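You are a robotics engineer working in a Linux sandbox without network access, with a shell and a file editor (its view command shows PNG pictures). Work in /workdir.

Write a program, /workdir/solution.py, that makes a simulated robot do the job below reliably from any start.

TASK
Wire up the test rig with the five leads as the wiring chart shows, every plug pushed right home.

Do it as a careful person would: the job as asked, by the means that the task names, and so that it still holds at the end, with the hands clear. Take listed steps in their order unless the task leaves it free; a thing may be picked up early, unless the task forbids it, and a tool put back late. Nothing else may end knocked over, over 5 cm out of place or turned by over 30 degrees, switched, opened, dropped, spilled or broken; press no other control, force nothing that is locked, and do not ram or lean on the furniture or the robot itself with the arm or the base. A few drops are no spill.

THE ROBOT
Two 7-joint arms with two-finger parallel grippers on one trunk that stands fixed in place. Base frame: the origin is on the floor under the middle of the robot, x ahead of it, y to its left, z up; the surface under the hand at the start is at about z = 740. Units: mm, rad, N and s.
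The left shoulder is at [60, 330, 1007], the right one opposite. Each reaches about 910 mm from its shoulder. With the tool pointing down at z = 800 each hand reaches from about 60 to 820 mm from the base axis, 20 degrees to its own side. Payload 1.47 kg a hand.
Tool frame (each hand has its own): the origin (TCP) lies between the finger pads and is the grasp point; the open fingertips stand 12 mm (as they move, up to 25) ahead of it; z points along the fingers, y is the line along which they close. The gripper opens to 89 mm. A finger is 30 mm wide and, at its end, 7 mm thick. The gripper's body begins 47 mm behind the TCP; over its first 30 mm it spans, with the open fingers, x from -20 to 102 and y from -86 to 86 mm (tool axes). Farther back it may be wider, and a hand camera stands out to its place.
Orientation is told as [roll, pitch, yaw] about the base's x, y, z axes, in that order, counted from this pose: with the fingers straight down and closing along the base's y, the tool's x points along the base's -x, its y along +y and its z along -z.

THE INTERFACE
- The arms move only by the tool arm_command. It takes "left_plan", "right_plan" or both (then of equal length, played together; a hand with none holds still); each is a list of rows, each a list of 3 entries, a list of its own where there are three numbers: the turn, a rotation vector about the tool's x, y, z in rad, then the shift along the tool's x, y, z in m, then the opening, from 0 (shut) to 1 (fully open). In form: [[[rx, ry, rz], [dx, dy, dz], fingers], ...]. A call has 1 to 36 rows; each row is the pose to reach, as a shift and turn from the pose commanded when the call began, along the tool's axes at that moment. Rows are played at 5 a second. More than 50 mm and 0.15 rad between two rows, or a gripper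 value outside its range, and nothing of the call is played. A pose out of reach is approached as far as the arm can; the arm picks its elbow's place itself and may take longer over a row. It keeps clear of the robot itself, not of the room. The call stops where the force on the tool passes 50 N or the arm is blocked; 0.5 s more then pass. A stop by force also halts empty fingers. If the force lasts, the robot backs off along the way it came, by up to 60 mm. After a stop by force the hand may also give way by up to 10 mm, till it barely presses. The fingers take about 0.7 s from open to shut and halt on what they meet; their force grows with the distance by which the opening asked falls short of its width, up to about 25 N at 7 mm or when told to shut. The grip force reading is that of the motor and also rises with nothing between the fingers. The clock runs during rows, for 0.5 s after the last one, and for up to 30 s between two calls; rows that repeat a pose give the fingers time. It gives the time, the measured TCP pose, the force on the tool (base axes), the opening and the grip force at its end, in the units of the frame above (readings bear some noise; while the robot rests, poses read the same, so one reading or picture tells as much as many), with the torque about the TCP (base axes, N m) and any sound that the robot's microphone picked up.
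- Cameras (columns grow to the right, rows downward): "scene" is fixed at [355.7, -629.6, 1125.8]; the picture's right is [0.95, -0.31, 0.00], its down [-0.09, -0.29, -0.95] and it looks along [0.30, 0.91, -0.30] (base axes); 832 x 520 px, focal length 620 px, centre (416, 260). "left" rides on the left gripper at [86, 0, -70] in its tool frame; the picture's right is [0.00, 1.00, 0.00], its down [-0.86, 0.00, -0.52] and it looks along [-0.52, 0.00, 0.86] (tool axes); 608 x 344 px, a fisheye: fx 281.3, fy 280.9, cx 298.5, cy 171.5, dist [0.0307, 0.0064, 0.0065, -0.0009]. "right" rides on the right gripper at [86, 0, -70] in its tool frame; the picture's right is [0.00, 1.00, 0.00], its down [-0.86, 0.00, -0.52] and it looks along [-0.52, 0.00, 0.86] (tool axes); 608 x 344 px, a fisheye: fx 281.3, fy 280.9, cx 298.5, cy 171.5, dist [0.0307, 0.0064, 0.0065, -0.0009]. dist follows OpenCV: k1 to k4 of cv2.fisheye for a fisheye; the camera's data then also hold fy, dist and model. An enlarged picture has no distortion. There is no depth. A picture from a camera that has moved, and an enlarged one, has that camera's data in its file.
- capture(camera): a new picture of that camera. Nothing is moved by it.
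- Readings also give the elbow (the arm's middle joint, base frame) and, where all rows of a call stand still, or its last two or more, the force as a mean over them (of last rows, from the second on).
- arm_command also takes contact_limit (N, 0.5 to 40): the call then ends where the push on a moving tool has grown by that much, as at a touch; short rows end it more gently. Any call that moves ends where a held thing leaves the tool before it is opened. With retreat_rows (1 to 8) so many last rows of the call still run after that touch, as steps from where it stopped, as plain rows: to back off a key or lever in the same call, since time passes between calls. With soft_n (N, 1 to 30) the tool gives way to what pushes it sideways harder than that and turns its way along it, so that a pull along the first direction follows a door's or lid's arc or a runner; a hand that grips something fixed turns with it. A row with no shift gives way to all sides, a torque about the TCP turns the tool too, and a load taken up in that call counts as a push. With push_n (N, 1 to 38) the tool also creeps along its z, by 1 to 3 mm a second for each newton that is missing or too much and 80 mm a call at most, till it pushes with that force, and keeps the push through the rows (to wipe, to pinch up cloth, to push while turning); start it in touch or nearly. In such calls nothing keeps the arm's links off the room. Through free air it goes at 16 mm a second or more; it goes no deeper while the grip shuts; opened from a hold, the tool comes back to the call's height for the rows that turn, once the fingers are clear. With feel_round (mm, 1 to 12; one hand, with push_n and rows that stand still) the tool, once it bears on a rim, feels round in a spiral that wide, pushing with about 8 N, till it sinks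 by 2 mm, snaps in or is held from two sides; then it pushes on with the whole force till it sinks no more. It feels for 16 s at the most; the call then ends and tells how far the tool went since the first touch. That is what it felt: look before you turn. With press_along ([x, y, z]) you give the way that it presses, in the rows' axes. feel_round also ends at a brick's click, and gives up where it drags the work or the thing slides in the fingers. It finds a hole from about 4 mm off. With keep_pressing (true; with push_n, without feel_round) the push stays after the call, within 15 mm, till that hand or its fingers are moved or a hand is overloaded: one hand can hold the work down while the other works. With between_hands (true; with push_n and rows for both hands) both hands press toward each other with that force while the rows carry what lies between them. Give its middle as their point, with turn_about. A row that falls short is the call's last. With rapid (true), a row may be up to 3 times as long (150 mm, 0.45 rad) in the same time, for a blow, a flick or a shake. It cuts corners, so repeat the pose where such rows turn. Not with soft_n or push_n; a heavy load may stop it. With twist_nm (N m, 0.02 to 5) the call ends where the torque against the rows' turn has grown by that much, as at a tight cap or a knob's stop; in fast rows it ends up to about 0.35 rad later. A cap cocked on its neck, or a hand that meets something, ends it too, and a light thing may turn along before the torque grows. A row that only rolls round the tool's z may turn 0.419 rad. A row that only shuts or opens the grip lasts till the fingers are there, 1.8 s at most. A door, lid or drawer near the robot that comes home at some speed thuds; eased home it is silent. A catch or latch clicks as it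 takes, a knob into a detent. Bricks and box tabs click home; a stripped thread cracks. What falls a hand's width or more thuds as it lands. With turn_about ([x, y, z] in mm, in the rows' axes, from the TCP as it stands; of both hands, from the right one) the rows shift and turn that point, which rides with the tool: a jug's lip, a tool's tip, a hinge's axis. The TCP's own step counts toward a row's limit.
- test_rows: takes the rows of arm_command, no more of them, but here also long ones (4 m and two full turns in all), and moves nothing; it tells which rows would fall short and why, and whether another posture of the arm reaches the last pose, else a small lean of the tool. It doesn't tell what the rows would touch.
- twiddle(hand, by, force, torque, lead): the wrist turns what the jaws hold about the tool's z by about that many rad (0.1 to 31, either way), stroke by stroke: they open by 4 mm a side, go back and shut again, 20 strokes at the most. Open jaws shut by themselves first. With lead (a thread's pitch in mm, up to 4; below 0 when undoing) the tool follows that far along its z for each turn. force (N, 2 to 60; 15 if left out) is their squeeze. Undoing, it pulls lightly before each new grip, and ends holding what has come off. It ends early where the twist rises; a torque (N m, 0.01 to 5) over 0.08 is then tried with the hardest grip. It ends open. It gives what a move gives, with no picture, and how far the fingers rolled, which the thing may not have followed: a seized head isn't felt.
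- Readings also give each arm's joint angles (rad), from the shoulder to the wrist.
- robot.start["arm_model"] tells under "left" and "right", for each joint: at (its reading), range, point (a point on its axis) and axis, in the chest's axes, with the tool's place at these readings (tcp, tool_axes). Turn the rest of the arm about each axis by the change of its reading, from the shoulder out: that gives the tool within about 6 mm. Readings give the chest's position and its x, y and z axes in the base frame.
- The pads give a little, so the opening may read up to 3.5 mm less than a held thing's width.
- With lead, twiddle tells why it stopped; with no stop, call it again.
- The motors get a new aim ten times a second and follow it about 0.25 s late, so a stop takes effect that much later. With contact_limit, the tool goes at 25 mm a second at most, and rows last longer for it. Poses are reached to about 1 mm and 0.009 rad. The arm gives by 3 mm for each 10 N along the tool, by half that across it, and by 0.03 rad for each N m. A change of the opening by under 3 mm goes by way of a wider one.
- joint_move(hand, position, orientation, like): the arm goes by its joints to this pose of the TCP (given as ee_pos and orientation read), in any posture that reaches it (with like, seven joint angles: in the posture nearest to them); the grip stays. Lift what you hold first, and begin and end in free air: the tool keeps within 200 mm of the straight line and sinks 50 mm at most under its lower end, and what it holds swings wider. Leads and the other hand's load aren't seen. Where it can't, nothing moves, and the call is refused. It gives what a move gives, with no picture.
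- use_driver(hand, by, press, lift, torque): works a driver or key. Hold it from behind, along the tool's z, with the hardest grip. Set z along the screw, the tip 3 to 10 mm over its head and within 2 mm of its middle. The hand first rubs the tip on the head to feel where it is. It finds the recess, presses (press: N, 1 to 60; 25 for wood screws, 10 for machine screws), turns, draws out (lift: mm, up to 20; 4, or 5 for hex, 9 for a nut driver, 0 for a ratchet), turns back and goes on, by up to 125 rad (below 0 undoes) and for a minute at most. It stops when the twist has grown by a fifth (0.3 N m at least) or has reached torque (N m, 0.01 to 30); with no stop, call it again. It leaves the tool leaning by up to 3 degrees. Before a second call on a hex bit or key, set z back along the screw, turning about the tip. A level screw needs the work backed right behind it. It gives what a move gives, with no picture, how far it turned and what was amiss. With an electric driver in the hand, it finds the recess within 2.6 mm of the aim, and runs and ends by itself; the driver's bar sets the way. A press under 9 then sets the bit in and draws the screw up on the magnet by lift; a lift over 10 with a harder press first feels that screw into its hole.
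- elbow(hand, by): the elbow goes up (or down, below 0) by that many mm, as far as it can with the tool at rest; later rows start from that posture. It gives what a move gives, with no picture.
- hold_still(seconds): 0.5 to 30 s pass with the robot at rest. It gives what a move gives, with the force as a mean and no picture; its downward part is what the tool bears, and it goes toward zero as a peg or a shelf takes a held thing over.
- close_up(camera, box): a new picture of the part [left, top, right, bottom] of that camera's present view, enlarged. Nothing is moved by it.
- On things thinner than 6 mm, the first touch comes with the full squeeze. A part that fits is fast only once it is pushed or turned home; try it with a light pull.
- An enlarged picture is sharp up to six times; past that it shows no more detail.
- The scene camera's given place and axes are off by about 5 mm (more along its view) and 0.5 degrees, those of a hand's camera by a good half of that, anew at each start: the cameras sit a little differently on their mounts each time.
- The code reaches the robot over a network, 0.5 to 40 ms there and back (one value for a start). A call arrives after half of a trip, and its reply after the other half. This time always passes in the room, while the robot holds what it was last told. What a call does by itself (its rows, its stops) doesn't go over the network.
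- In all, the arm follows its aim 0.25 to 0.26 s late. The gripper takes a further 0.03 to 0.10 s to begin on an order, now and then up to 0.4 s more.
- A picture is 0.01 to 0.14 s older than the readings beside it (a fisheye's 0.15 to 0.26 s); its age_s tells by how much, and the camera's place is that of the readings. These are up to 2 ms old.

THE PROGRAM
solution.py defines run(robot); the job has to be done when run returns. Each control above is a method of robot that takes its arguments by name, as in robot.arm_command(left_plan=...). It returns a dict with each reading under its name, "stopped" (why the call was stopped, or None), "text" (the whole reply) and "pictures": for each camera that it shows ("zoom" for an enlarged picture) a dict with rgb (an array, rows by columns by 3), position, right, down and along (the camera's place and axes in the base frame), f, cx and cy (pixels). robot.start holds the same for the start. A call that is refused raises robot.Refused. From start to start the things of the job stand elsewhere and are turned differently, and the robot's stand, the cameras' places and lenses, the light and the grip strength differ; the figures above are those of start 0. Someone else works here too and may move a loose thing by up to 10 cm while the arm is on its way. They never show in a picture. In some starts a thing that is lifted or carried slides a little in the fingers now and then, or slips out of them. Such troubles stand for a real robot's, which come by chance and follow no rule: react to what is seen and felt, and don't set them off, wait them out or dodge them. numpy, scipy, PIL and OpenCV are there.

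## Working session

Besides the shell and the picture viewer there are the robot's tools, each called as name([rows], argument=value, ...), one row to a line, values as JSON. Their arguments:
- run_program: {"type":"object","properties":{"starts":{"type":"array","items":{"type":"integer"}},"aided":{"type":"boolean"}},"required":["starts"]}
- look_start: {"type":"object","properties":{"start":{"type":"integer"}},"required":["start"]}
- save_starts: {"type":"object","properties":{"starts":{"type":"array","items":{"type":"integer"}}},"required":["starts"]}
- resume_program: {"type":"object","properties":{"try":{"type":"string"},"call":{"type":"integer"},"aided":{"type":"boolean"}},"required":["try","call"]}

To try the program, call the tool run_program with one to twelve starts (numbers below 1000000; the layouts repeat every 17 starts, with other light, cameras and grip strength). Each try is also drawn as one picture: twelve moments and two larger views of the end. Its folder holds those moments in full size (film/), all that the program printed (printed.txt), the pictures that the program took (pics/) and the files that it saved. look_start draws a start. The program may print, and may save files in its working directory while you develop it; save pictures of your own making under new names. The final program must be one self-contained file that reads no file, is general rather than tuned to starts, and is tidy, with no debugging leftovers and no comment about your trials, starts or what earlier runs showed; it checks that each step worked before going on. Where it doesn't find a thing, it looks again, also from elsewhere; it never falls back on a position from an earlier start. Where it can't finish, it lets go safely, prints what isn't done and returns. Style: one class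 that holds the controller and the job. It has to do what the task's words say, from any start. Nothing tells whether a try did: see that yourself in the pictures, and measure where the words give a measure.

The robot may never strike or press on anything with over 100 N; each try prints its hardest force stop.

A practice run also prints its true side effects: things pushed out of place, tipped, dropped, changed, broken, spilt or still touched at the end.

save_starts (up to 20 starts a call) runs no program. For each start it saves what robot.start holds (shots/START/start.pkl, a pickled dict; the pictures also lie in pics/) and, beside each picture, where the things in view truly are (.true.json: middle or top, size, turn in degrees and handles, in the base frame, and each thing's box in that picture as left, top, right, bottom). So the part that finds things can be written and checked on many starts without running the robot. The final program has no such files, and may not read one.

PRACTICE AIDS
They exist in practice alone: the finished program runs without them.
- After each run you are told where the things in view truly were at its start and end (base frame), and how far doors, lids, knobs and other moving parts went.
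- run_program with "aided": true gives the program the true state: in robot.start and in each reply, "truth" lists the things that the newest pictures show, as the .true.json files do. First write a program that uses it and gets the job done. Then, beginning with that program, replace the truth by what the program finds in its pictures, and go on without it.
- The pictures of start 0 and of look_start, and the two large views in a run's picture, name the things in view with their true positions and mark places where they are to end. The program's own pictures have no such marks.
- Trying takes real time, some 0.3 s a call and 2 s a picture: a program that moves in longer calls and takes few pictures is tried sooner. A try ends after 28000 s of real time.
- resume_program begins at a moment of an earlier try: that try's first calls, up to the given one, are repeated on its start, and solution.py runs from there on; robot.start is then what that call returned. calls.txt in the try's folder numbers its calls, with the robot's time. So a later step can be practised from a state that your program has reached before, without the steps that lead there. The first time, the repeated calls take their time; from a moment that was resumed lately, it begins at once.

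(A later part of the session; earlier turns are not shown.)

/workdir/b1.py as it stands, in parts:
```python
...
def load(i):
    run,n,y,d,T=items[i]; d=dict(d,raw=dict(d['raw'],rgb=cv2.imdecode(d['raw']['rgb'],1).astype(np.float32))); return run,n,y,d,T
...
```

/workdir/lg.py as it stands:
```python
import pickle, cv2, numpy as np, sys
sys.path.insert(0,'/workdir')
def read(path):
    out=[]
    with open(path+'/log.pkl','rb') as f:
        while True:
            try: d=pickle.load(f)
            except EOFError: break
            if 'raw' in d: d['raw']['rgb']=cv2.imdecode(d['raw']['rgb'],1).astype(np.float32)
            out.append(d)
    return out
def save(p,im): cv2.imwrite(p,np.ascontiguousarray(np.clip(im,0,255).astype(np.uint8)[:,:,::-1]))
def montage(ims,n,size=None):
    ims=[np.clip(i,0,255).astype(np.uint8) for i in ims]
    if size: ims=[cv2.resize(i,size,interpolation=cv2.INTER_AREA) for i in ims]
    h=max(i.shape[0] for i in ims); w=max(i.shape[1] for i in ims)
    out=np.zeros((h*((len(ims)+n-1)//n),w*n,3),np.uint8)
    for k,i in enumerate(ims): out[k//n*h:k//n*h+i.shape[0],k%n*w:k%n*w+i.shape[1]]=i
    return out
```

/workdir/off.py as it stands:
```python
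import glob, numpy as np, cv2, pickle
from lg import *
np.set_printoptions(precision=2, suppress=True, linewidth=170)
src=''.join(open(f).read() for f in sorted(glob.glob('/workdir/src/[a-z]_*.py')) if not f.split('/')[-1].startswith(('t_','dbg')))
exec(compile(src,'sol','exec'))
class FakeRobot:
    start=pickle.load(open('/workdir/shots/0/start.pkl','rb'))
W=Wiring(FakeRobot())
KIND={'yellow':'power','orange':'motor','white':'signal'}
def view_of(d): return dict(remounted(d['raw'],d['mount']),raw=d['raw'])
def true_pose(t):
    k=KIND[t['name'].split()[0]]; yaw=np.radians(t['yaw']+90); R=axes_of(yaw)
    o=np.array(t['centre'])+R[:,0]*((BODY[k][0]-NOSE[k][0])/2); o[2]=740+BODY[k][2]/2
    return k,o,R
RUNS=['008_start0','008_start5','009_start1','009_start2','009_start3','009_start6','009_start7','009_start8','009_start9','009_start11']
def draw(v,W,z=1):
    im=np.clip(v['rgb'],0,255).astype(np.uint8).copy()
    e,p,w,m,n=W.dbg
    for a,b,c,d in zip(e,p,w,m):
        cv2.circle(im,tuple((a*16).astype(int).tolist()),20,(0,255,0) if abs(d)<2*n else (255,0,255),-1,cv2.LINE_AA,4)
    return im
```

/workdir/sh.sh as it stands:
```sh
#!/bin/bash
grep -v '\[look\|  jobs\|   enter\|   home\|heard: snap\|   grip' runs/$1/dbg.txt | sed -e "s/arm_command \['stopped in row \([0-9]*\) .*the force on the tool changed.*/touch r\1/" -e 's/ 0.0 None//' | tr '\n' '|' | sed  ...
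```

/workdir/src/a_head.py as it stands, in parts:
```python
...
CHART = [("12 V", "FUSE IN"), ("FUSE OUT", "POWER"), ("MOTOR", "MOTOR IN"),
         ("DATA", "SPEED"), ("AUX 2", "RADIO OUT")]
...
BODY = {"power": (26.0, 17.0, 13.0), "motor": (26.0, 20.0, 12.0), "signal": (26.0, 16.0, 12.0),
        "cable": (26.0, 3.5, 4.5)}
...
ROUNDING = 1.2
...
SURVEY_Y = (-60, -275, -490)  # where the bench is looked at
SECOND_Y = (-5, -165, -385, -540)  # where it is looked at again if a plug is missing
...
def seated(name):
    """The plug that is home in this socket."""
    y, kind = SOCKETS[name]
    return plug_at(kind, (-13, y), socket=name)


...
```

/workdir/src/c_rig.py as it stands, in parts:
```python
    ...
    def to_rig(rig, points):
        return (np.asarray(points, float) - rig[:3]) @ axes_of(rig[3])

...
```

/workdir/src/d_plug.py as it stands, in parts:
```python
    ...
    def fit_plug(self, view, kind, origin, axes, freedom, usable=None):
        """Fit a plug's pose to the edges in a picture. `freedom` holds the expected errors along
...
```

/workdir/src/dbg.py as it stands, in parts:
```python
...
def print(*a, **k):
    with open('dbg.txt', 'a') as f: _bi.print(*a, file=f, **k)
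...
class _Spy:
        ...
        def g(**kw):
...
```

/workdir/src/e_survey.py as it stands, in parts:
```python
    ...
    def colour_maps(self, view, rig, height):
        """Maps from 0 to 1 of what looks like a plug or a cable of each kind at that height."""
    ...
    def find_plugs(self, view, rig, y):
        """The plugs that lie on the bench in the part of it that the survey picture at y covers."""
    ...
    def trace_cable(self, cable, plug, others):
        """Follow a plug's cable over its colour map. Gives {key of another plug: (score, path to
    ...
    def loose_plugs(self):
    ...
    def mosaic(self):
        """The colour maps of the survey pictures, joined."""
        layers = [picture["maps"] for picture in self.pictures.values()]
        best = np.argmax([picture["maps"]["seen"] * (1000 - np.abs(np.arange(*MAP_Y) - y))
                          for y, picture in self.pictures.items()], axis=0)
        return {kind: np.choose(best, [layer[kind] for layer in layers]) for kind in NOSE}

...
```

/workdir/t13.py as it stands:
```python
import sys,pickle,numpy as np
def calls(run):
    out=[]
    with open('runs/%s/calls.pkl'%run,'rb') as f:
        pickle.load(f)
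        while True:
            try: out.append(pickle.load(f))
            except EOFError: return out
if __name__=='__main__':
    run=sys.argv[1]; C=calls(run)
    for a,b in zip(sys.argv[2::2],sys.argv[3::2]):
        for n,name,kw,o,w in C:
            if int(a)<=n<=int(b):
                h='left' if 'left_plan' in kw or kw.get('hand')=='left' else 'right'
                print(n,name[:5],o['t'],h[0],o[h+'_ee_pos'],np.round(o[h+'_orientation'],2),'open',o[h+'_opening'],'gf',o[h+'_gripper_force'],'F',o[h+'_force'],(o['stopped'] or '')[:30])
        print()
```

View /workdir/tmp/mo.png

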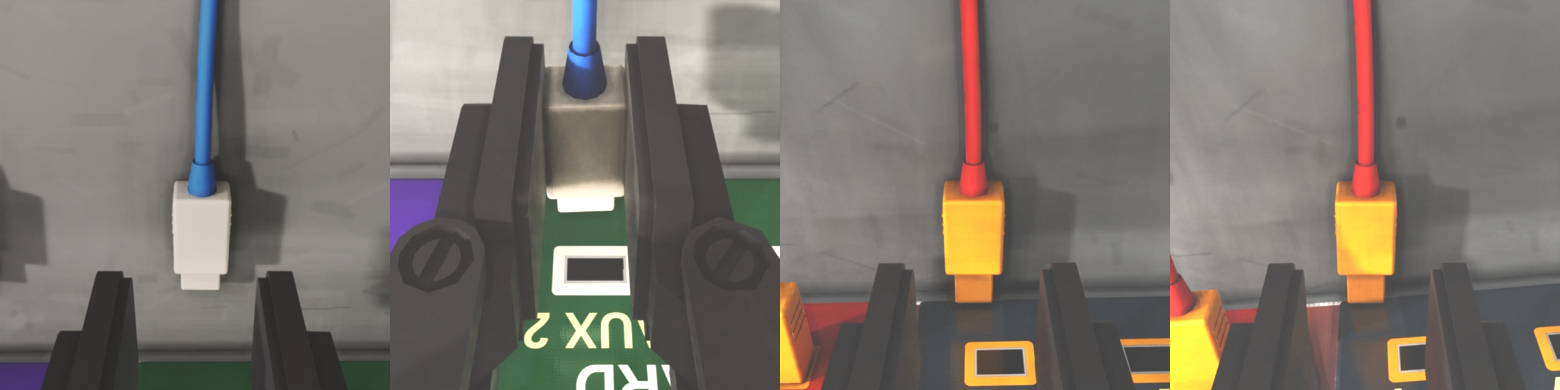

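```bash
cd /workdir; cat > t14.py <<'E'
from off import *
import sys
ims=[]
log=read('runs/'+sys.argv[1])
for n in sys.argv[2:]:
    d=log[int(n)]; v=view_of(d); tcp,tool=v['tcp'],v['tool']; g=d['grip']
    kind='signal'
    side = BODY[kind][1] / 2 - ROUNDING - 0.3
    freedom = np.array([2, 1, 2, 0.03, 0.08, 0.02])
    us=lambda points:(points[:, 0] > -3.5) | (np.abs(points[:, 1]) < side)
    f=(tcp+tool@g[0],tool@g[1])
    for _ in range(2): f=W.fit_plug(v,kind,*f[:2],freedom,us)
    print(n,f[2],v['rgb'].shape); im=draw(v,W); h=im.shape[0]; ims.append(cv2.resize(im[int(h*.05):int(h*.65),int(h*.25):int(h*.75)],(450,540),interpolation=cv2.INTER_CUBIC))
save('tmp/mo.png',montage(ims,4))
E
python t14.py 026_start113 49 76 90 137
```

```text
49 0.9886477822987362 (608, 608, 3)
76 0.6209257630149304 (608, 608, 3)
90 0.638757845269257 (608, 608, 3)
137 0.5429056388399557 (608, 608, 3)
```

View /workdir/tmp/mo.png

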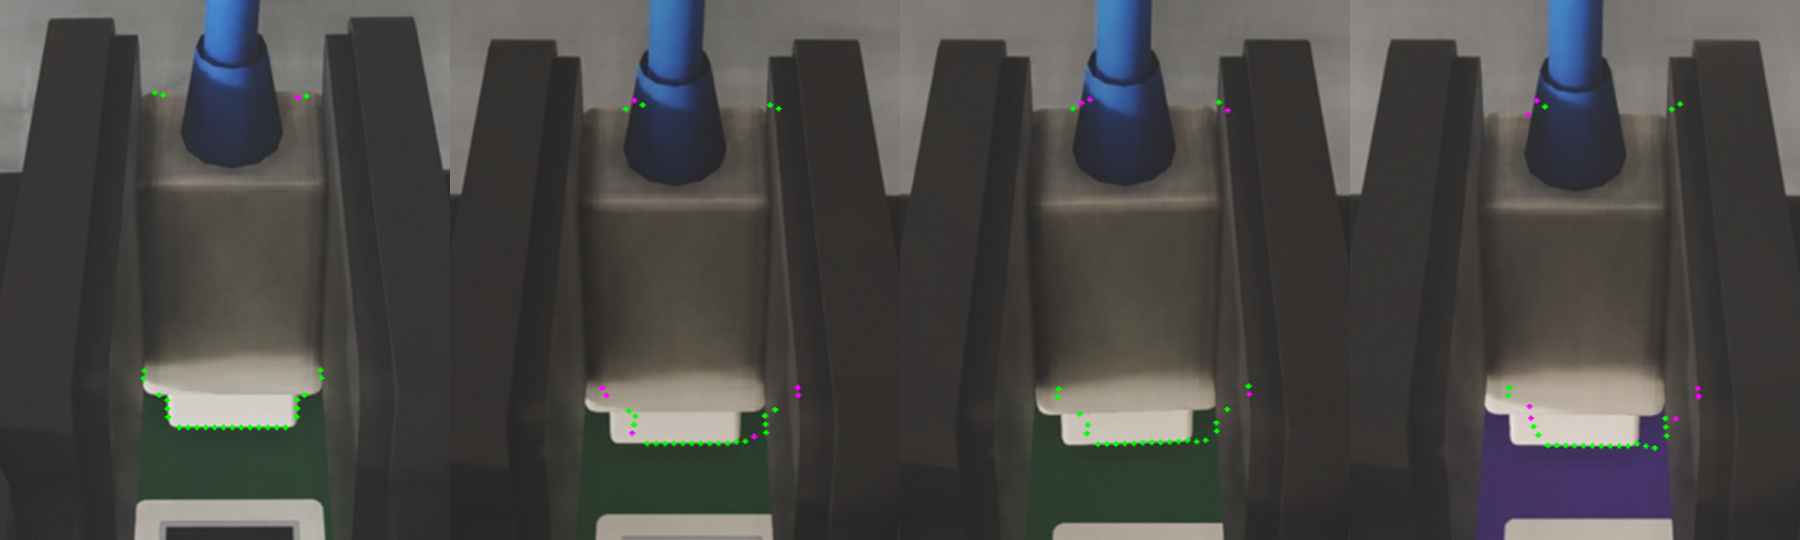

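```bash
cd /workdir; cat > t15.py <<'E'
from off import *
import sys
for run in sorted(glob.glob('runs/02[56]_*')):
    n={'left':0,'right':0}; m={}; rig={}
    with open(run+'/log.pkl','rb') as f:
        while True:
            d=pickle.load(f)
            if 'calibrate' in d['tag']: n[d['hand']]+=1
            elif 'find_rig' not in d['tag']:
                m[d['hand']]=d['mount']; rig[d['hand']]=d['rig']
                if len(m)==2 or d['t']>550 and False: break
            if not f.peek(1): break
    print(run[5:].ljust(13),n['left'],n['right'],*[(m[h][:3].round(1),(m[h][3:]*1000).round(),rig[h][:3].round(1)) for h in m])
E
python t15.py | sed -e 's/array//g' -e 's/  */ /g' | cut -c1-200
```

```text
025_start1 5 6 (([ 4.3, -4.6, -0.2]), ([ 4., 5., -2.]), ([649.8, 411.1, 739.8])) (([ 1.4, -3.3, -5.6]), ([-2., 1., -1.]), ([650.3, 410.6, 739.8]))
025_start15 5 6 (([ 2.6, -1.4, 0.9]), ([ 3., -6., -4.]), ([600.6, 461.1, 740.4])) (([-2.2, 2.6, 1.8]), ([ 3., -1., -2.]), ([599.9, 461.7, 740.4]))
025_start16 5 6 (([-1.4, 0.9, -2. ]), ([ 5., 1., -3.]), ([649.6, 410.2, 740.3])) (([ 0.8, 1. , -3.1]), ([1., 0., 3.]), ([649.8, 409.6, 740.1]))
025_start2 5 6 (([-0.6, -3.1, -2.7]), ([4., 7., 1.]), ([699.3, 410.6, 739.7])) (([-2.1, 0.3, -1.4]), ([ 4., 5., -2.]), ([698.9, 410.9, 739.9]))
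025_start4 5 6 (([-1.5, -2.2, -2.1]), ([ 8., -0., 2.]), ([599.4, 410.6, 739.5])) (([ 2.2, -0.2, -2.7]), ([1., 0., 0.]), ([599.2, 411.3, 739.6]))
025_start5 5 6 (([ 0.5, -2.1, -4.7]), ([ 4., -8., 2.]), ([600.4, 460.7, 739.8])) (([-0.2, -1.8, -1.4]), ([ 4., 0., -4.]), ([599.7, 461.3, 739.7]))
025_start57 5 6 (([-2.6, -0.4, -7.1]), ([ 9., 1., -2.]), ([549.3, 410.7, 739.5])) (([-1.5, -2.8, -0.7]), ([ 2., -3., 2.]), ([550.5, 410.6, 739.2]))
025_start6 5 6 (([-0.4, -4.2, 1.6]), ([ 6., -1., -0.]), ([550.4, 411. , 740.1])) (([ 0.5, -4.6, -0.5]), ([ 2., -2., -1.]), ([549.2, 411.7, 739.9]))
025_start69 5 6 (([ 0.7, -2.8, -3.6]), ([4., 1., 3.]), ([649.6, 410.8, 739.8])) (([-2.1, -1.3, -1.7]), ([ 4., 2., -1.]), ([650.8, 410.7, 739.8]))
025_start70 5 6 (([0. , 0.1, 1.6]), ([ 5., -4., -2.]), ([699.7, 410.8, 739.8])) (([0.5, 1.1, 2.8]), ([ 4., -2., 5.]), ([699.5, 411. , 739.4]))
025_start72 5 6 (([ 4.6, -0.7, 6.7]), ([ 3., 3., -1.]), ([599.9, 410.8, 739.8])) (([ 0. , -0.7, 3.6]), ([-2., -1., -6.]), ([602.1, 410.2, 739.9]))
025_start74 5 6 (([ 0.2, -0.8, -3.4]), ([ 1., -7., -4.]), ([550.8, 411.9, 740.2])) (([ 0.6, -0.1, -4.7]), ([-6., -7., -4.]), ([550.9, 411.6, 740.3]))
026_start108 5 6 (([ 0.9, -2.2, 1. ]), ([-4., 1., 6.]), ([550.6, 411.6, 740.3])) (([-0.9, 0.1, 3.2]), ([ 3., -0., 0.]), ([550.1, 411. , 740.5]))
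026_start109 5 6 (([-4. , 1. , 2.1]), ([-3., 0., 2.]), ([600.5, 410.4, 740.4])) (([ 1.3, 1.5, -2.1]), ([-2., 4., 2.]), ([600.5, 411.5, 740.2]))
026_start110 5 6 (([-1. , -1.4, 2.8]), ([2., 4., 4.]), ([699.8, 410.7, 740.1])) (([-0.3, 2.6, -5.2]), ([ 4., 4., -4.]), ([700.7, 411.2, 740.1]))
026_start111 5 6 (([ 3.6, 2.7, -3.9]), ([-6., 1., 6.]), ([650.2, 411.1, 740.4])) (([ 0.5, 1.8, -2. ]), ([ 3., -1., 4.]), ([649.6, 410.8, 740. ]))
026_start112 5 6 (([-1.4, 1.6, 3.7]), ([-0., 4., 4.]), ([649.8, 460.9, 739.7])) (([ 3.9, 0.4, -1.3]), ([-3., -0., -1.]), ([649.9, 462. , 739.7]))
026_start113 5 6 (([-0.1, 2.6, -1.9]), ([ 6., -2., -7.]), ([700.3, 461.2, 739.9])) (([-1.9, 1.6, -0.7]), ([ 5., -1., -2.]), ([700.3, 458.9, 740.1]))
026_start114 5 6 (([-0.1, -0.2, -4.9]), ([ 3., -4., 3.]), ([600.5, 460.7, 740.5])) (([ 0.5, -2.5, -1.4]), ([-1., 1., -0.]), ([600.9, 461.3, 740.4]))
026_start115 5 6 (([-3.7, 0.5, 0.4]), ([ 6., 0., -4.]), ([650. , 410.4, 740.6])) (([-0.6, 1.4, -4.4]), ([-3., -1., 2.]), ([651. , 410.5, 740. ]))
026_start116 5 6 (([ 1.5, -2. , -1.4]), ([-8., 3., -2.]), ([549.9, 460.9, 740. ])) (([-1.4, -2.8, 2.5]), ([ 7., -5., -5.]), ([550.2, 460.2, 740.2]))
026_start125 5 6 (([ 0.7, -1.3, -3.8]), ([6., 3., 3.]), ([550.6, 411. , 739.8])) (([-0.3, -4. , -0.1]), ([ 1., -0., -2.]), ([550.8, 410.8, 739.9]))
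026_start16 5 6 (([-1.3, 0.8, -1.7]), ([ 8., -2., -4.]), ([650.6, 410.9, 740.3])) (([ 2.2, 1.9, -3.1]), ([-5., 5., -1.]), ([652.2, 410.3, 740.1]))
026_start91 5 6 (([ 0. , -0.4, 2.6]), ([-1., -1., -1.]), ([549.8, 411. , 739.6])) (([ 0.1, -1. , 2.3]), ([-5., -1., -2.]), ([550. , 411.3, 739.9]))
```

```bash
cd /workdir; python mo.py 026_start116 124.8 227 399 484.2 527.3 620.1 725.5 888.1; python t13.py 026_start116 125 127 188 197 207 208 266 270 309 313
```

```text
125 arm_c 245.6 l [383.7, 252.4, 809.0] [-0.   -0.04 -0.52] open 29.7 gf 0.2 F [-0.2, 0.5, 0.5] 
126 arm_c 247.8 l [384.1, 252.6, 777.1] [-0.   -0.04 -0.52] open 29.7 gf 0.0 F [-0.4, -0.3, 1.4] stopped in row 6 (left hand): 
127 arm_c 248.7 l [382.7, 254.3, 839.8] [-0.   -0.04 -0.52] open 29.7 gf 0.1 F [0.0, -0.4, -0.1] 

188 arm_c 363.2 l [343.2, 345.8, 765.7] [ 0.   -0.04 -0.68] open 23.7 gf 0.0 F [-0.3, 0.2, -0.6] stopped in row 7 (left hand): 
189 arm_c 364.1 l [343.1, 346.0, 765.7] [ 0.   -0.04 -0.68] open 23.7 gf 0.0 F [0.2, 0.0, -0.1] 
190 arm_c 365.4 l [343.1, 346.0, 765.7] [ 0.   -0.04 -0.68] open 3.6 gf 20.8 F [-0.4, 0.0, -0.8] 
191 arm_c 366.3 l [343.0, 346.1, 795.8] [ 0.   -0.04 -0.68] open 3.6 gf 20.9 F [-0.2, 0.4, 0.4] 
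192 arm_c 371.0 l [343.8, 347.3, 1045.0] [ 0.   -0.04 -0.68] open 3.6 gf 20.5 F [0.2, 0.2, -0.7] 
193 arm_c 374.5 l [467.1, 270.3, 1043.7] [-0.   -0.04  0.23] open 3.6 gf 20.7 F [-0.3, 0.5, -0.8] 
194 arm_c 377.6 l [467.0, 270.7, 964.4] [-0.   -0.04  0.23] open 3.6 gf 21.5 F [1.0, 0.4, -0.3] 
195 arm_c 381.7 l [377.8, 271.3, 775.8] [ 0.   -0.04  0.23] open 3.6 gf 21.2 F [-0.6, 0.3, 0.9] 
196 arm_c 382.9 l [378.5, 270.1, 769.1] [-0.   -0.04  0.23] open 3.6 gf 20.6 F [-0.2, -0.2, 1.8] stopped in row 2 (left hand): 
197 arm_c 388.8 l [378.5, 270.1, 769.5] [-0.   -0.04  0.23] open 13.6 gf 1.4 F [0.1, -0.3, 1.1] 

207 arm_c 407.3 l [473.2, 278.2, 809.3] [ 0.   -0.04  0.17] open 30.4 gf 0.1 F [0.3, 0.1, 0.7] 
208 arm_c 409.5 l [474.1, 278.9, 777.3] [ 0.   -0.04  0.17] open 30.4 gf 0.0 F [-0.8, -0.5, 1.7] stopped in row 6 (left hand): 

266 arm_c 543.9 l [348.2, 213.0, 807.0] [ 0.   -0.04 -0.39] open 24.1 gf 0.0 F [0.0, -0.1, -0.5] 
267 arm_c 546.3 l [348.9, 211.0, 769.6] [ 0.   -0.04 -0.39] open 24.1 gf 0.0 F [0.0, -0.1, 1.7] stopped in row 7 (left hand): 
268 arm_c 547.2 l [347.8, 212.0, 770.1] [ 0.   -0.04 -0.39] open 24.1 gf 0.1 F [0.9, 0.5, -0.3] 
269 arm_c 548.5 l [347.8, 212.0, 770.1] [ 0.   -0.04 -0.39] open 0.0 gf 15.3 F [0.5, 0.9, -0.1] 
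270 arm_c 549.8 l [347.8, 212.0, 770.1] [ 0.   -0.04 -0.39] open 10.1 gf 0.0 F [0.2, -0.5, 0.0] 

309 arm_c 637.4 l [337.3, 282.7, 807.4] [-0.   -0.04 -1.54] open 23.4 gf 0.1 F [0.8, -0.1, 0.3] 
310 arm_c 639.7 l [336.8, 282.7, 769.5] [ 0.   -0.04 -1.54] open 23.4 gf 0.0 F [-1.8, -0.9, 2.6] stopped in row 7 (left hand): 
311 arm_c 640.6 l [336.6, 282.7, 769.8] [ 0.   -0.04 -1.54] open 23.4 gf 0.1 F [-0.2, 0.9, 2.0] 
312 arm_c 642.1 l [336.6, 282.7, 769.8] [ 0.   -0.04 -1.54] open 0.0 gf 17.2 F [0.6, 0.2, -0.1] 
313 arm_c 643.4 l [336.6, 282.7, 769.9] [ 0.   -0.04 -1.54] open 9.8 gf 0.1 F [0.0, -0.1, 0.5] 
```

View /workdir/tmp/mo.png

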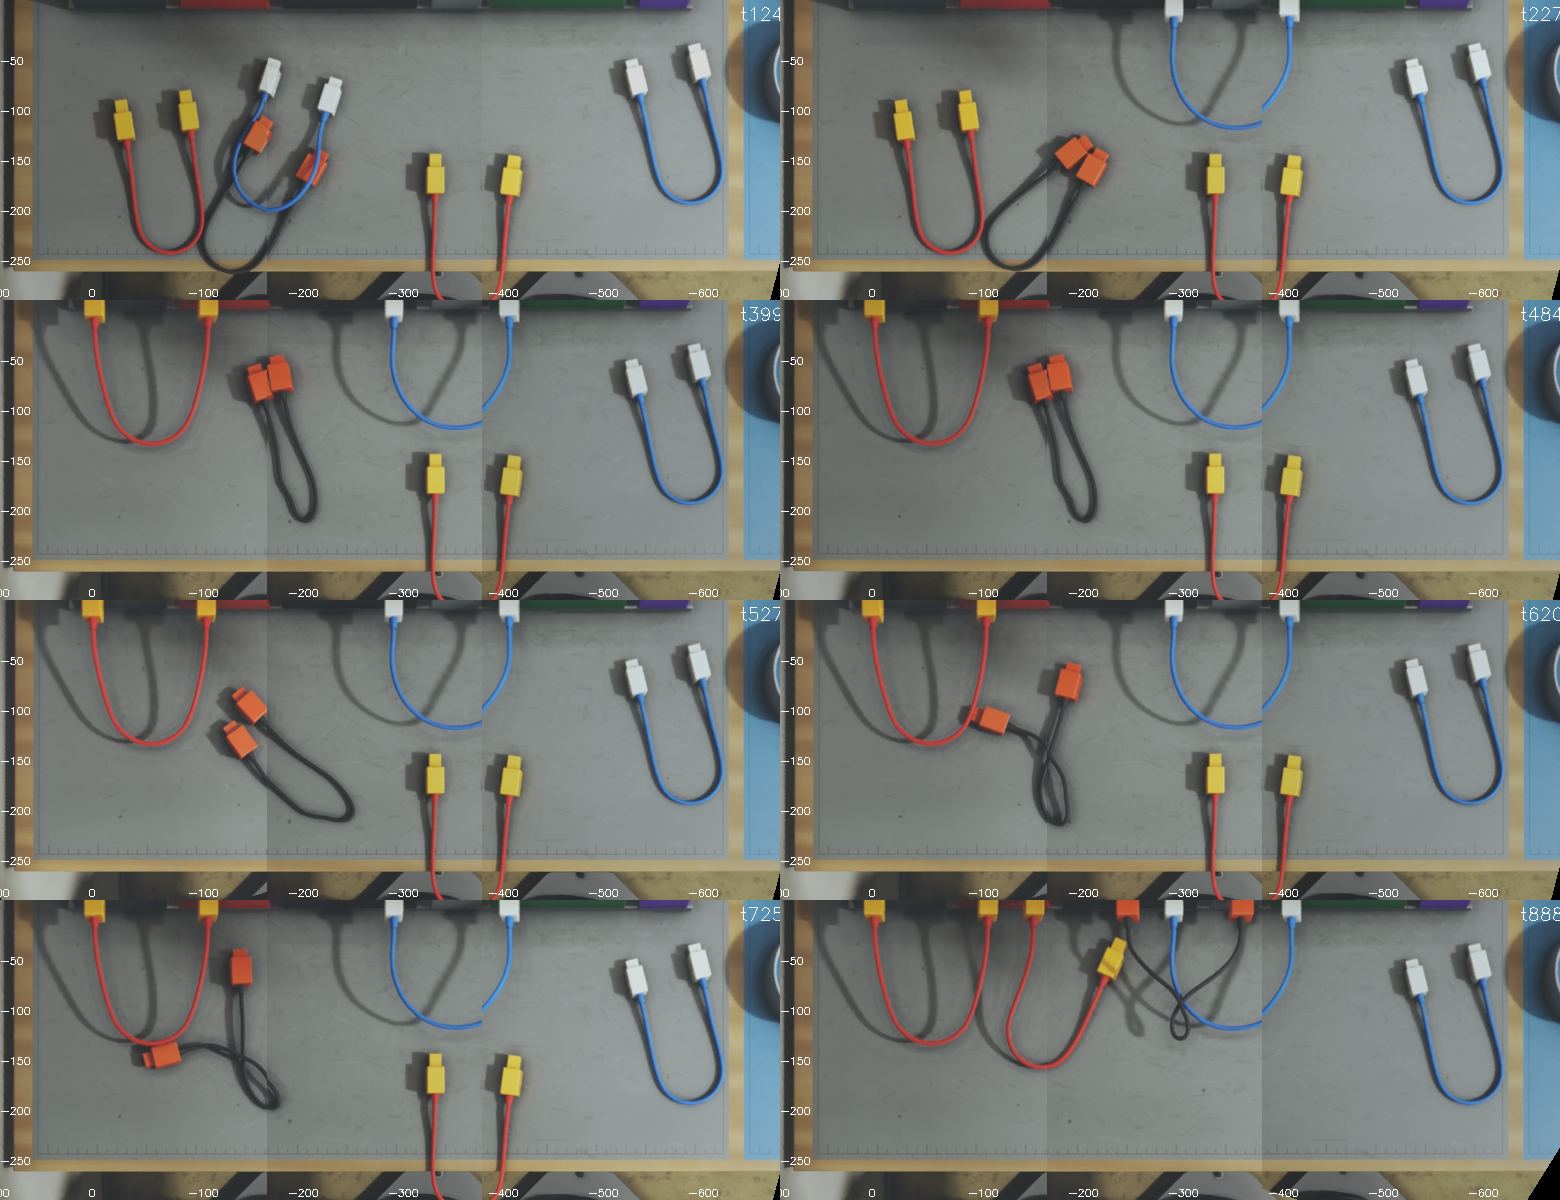

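```bash
cd /workdir; for s in 91 108 125 16; do echo == $s; ./sh.sh 026_start$s 400 | grep -A1 "cable\|Trouble" | sed -e 's/ expect \[[^]]*\]//' ; done
```

```text
== 91
== 108
t 251.2 s(-88,-477,11)(-75,-540,11) p(-112,-25,58)(-48,-70,51) p(-169,-287,0)(-183,-381,-18) s(-45,-135,1)(-40,-198,0)<p1.0| plan 15.0 MOVE left cable [-149. -159.] -> [-208. -66.] 0.0 0.5| > 273.8 134 touch r7
t 319.7 s(-88,-477,11)(-76,-540,11) p(-91,-13,-10)(-89,-118,-9) p(-169,-288,0)(-183,-381,-18) s(-45,-136,0)(-40,-199,0)| plan 4.5 MOVE left signal [ -89. -478.] -> DATA None 
== 125
t 129.7 s(-87,-477,11)(-75,-539,11) s(-44,-135,2)(-41,-198,2)<m1.0 p(-120,-7,25)(-96,-61,30)<m0.5 p(-169,-288,0)(-180,-381,-17) m(-98,-121,-14)(-129,-183,-19)<p0.5| plan 10.8 MOVE left motor [-129. -184.] -> MOTOR IN 0.0 | > 153.3 76 touch r7| > 158.8 80 arm_command ['stopped in row 9 (left hand): the held thing left the tool; the commanded pose is now the ']|Trouble: the left
t 188.5 s(-87,-477,11)(-75,-539,10) s(-44,-135,2)(-40,-198,0)<m1.0 p(-120,-8,25)(-96,-61,30)<m0.5 p(-169,-288,0)(-180,-381,-17) m(-98,-121,-15)(-116,-181,-15)<p0.5| plan 11.7 MOVE left motor [ -99. -121.] -> MOTOR 0.0 | > 211.5 100 touch r7
--
t 308.3 s(-87,-477,11)(-75,-540,11) p(-169,-288,0)(-180,-381,-17) p(-97,-118,67)(-119,-128,113) s(-43,-135,0)(-40,-197,-1)<p1.0| plan 14.0 MOVE left cable [-135. -234.] -> [-199. -43.] 0.0 0.4
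t 383.2 s(-43,-135,1)(-40,-198,1) s(-87,-476,11)(-75,-539,10) p(-113,-13,3)(-102,-62,13) p(-170,-288,0)(-180,-381,-17)| plan 3.9 MOVE left signal [ -44. -136.] -> DATA 110.0 
== 16
t 272.8 s(W)(-82,-337,-15) p(-143,-363,62)(-58,-485,18) p(-117,-10,-15)(-134,-72,-15) m(-134,-130,5)(-127,-194,5)| plan 24.7 MOVE left cable [-194. -500.] -> [-208. -66.] 0.0 0.5| > 294.6 146 touch r7| > 317.0 154 touch r2
t 345.1 s(W)(-74,-348,-20) p(-131,-10,-19)(-133,-72,-15)<p0.5 p(-91,-11,-7)(-78,-72,20)<p0.5 m(-134,-131,5)(-127,-194,6)| plan 6.4 MOVE left signal [ -74. -349.] -> SPEED None 
t 384.0 p(-131,-10,-19)(-133,-72,-15)<p0.5 p(-91,-11,-7)(-78,-72,20)<p0.5 m(-134,-131,5)(-127,-194,6)| plan 6.2 MOVE left motor [-127. -195.] -> MOTOR IN None | > 406.2 204 touch r3|Trouble: the motor plug sits badly in the fingers|Trouble: it found no way there; nothing moved
t 505.6 p(-131,-10,-19)(-133,-72,-15)<p0.5 m(-121,-193,62)(-46,-354,-2) p(-91,-11,-7)(-78,-72,20)<p0.5| plan 11.2 MOVE left motor [-121. -194.] -> MOTOR None 
--
t 575.2 p(-131,-10,-19)(-133,-72,-15)<p0.5 p(-91,-11,-7)(-78,-72,20)<p0.5| plan 4.3 MOVE left power [-79. -72.] -> POWER 0.0 | > 621.8 319 touch r4|Trouble: the power plug sits badly in the fingers|Trouble: it found no way there; nothing moved
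t 724.7 p(-50,-168,-30)(-52,-209,4) p(-131,-11,-19)(-134,-72,-15)| plan 1.6 MOVE left power [ -51. -169.] -> FUSE OUT -16.0 
```

```bash
cd /workdir; cat > b8.py <<'E'
"""link scores of half-wired leads in logged states"""
from off import *
import re,sys,builtins
from multiprocessing import Pool
def states(run):
    ts=[(float(l.split()[1]),l) for l in open(run+'/dbg.txt') if l.startswith('t ')]
    return [(t,l) for t,l in ts if re.search(r'[ps](\(W\)|\([^)]*\)\(W\))',l)]
def one(run):
    log=[d for d in read(run) if 'survey' in d['tag']]; out=[]
    for t,line in states(run):
        last={}
        for d in log:
            if d['t']<=t+0.01:
                y=W.to_rig(d['rig'],d['raw']['tcp'])[1]; y=min(SURVEY_Y+SECOND_Y,key=lambda s:abs(s-y))
                if y in SURVEY_Y: last[y]=d; w=d['wired']
        W.wired=set(w); W.pictures={}
        for y,d in last.items():
            v=view_of(d); W.pictures[y]=dict(maps=W.colour_maps(v,d['rig'],3),plugs=W.find_plugs(v,d['rig'],y))
        maps,plugs=W.mosaic(),dict(enumerate(W.loose_plugs()))
        for name in [n for p in CHART for n in p if W.wired&set(p)=={n}]:
            plug=seated(name); cable=cv2.GaussianBlur(maps[plug['kind']],(0,0),1.0)
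            ridge=(cable-0.6*cv2.GaussianBlur(cable,(0,0),5.0))/0.75; ridge[:10]=ridge[-20:]=-1
            sc=[]
            for i,o in plugs.items():
                if o['kind']==plug['kind']:
                    sc.append(max(W.trace_cable(ridge,plug,{i:o})[i][0],W.trace_cable(ridge,o,{0:plug})[0][0]))
            out.append((run[5:],t,name,np.sort(sc)[::-1].round(2).tolist()))
    return out
if __name__=='__main__':
    with Pool(2) as p: R=sum(p.map(one,sorted(glob.glob('runs/026_*'))),[])
    print(len(R),np.percentile([r[3][0] for r in R if r[3]],[0,5,25,50,100]))
    for r in R:
        if not r[3] or r[3][0]<0.55 or (len(r[3])>1 and r[3][0]-r[3][1]<0.5): print(r)
E
timeout 570 python b8.py; python - <<'E'
from t13 import *
C=calls('026_start16')
for n,name,kw,o,w in C:
    if 204<=n<=212 or 320<=n<=326: print(n,name,o['left_ee_pos'],o['left_orientation'],o['left_joint angles'],kw.get('like') and np.round(kw['like'],2))
E
```

```text
58 [0.62 0.79 0.81 0.84 0.92]
204 arm_command [600.2, 55.8, 781.4] [0.007, 0.087, -0.005] [0.361, 0.738, 0.127, 1.518, -0.066, 0.97, -2.649] None
205 arm_command [599.5, 56.5, 781.6] [0.007, 0.087, -0.005] [0.36, 0.735, 0.127, 1.524, -0.066, 0.969, -2.649] None
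206 arm_command [599.1, 55.7, 840.7] [0.007, 0.085, -0.005] [0.349, 0.649, 0.145, 1.489, -0.063, 1.091, -2.646] None
207 arm_command [598.5, 54.3, 900.3] [0.007, 0.085, -0.005] [0.344, 0.588, 0.161, 1.412, -0.059, 1.227, -2.644] None
208 arm_command [448.6, 231.3, 1030.2] [0.007, 0.085, -0.005] [0.145, -0.192, 0.087, 2.047, 0.03, 1.372, -2.923] None
209 joint_move [450.0, 229.7, 1030.0] [0.0, 0.0, 0.0] [1.998, 0.705, -2.084, 2.086, 0.604, 1.473, 2.864] [ 2.06  0.65 -2.1   2.09  0.55  1.44  2.91]
210 arm_command [398.5, 300.0, 1080.3] [0.0, 0.0, 0.0] [2.072, 0.771, -2.375, 2.129, 0.506, 1.618, 2.7] None
211 arm_command [449.8, 230.4, 1030.1] [0.0, 0.002, -0.002] [1.998, 0.703, -2.084, 2.086, 0.6, 1.473, 2.862] None
212 joint_move [449.5, 229.5, 1030.2] [0.002, 0.0, 0.003] [0.288, -0.257, -0.031, 2.128, -0.009, 1.272, -2.878] [ 0.25 -0.26  0.    2.13  0.    1.27 -2.89]
320 arm_command [585.3, 202.3, 767.7] [0.0, -0.189, 0.0] [1.442, 1.37, -1.436, 2.016, 1.548, 1.206, 2.564] None
321 arm_command [584.7, 201.8, 840.4] [0.0, -0.189, 0.0] [1.47, 1.295, -1.583, 2.009, 1.414, 1.304, 2.597] None
322 arm_command [584.6, 202.2, 900.3] [0.0, -0.189, 0.0] [1.475, 1.236, -1.695, 1.963, 1.307, 1.388, 2.625] None
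323 arm_command [449.8, 228.8, 1028.7] [0.0, -0.189, 0.0] [1.834, 1.203, -2.176, 2.213, 1.005, 1.621, 2.587] None
324 joint_move [450.0, 230.0, 1030.3] [0.001, -0.002, 0.003] [1.997, 0.707, -2.084, 2.086, 0.604, 1.473, 2.866] [ 2.06  0.65 -2.1   2.09  0.55  1.44  2.91]
325 arm_command [399.3, 300.1, 1079.1] [0.0, -0.004, 0.003] [2.073, 0.771, -2.374, 2.133, 0.508, 1.609, 2.704] None
326 arm_command [631.0, 160.7, 904.9] [0.002, -0.033, 0.0] [1.15, 0.841, -1.211, 1.578, 0.813, 1.267, 2.96] None
```

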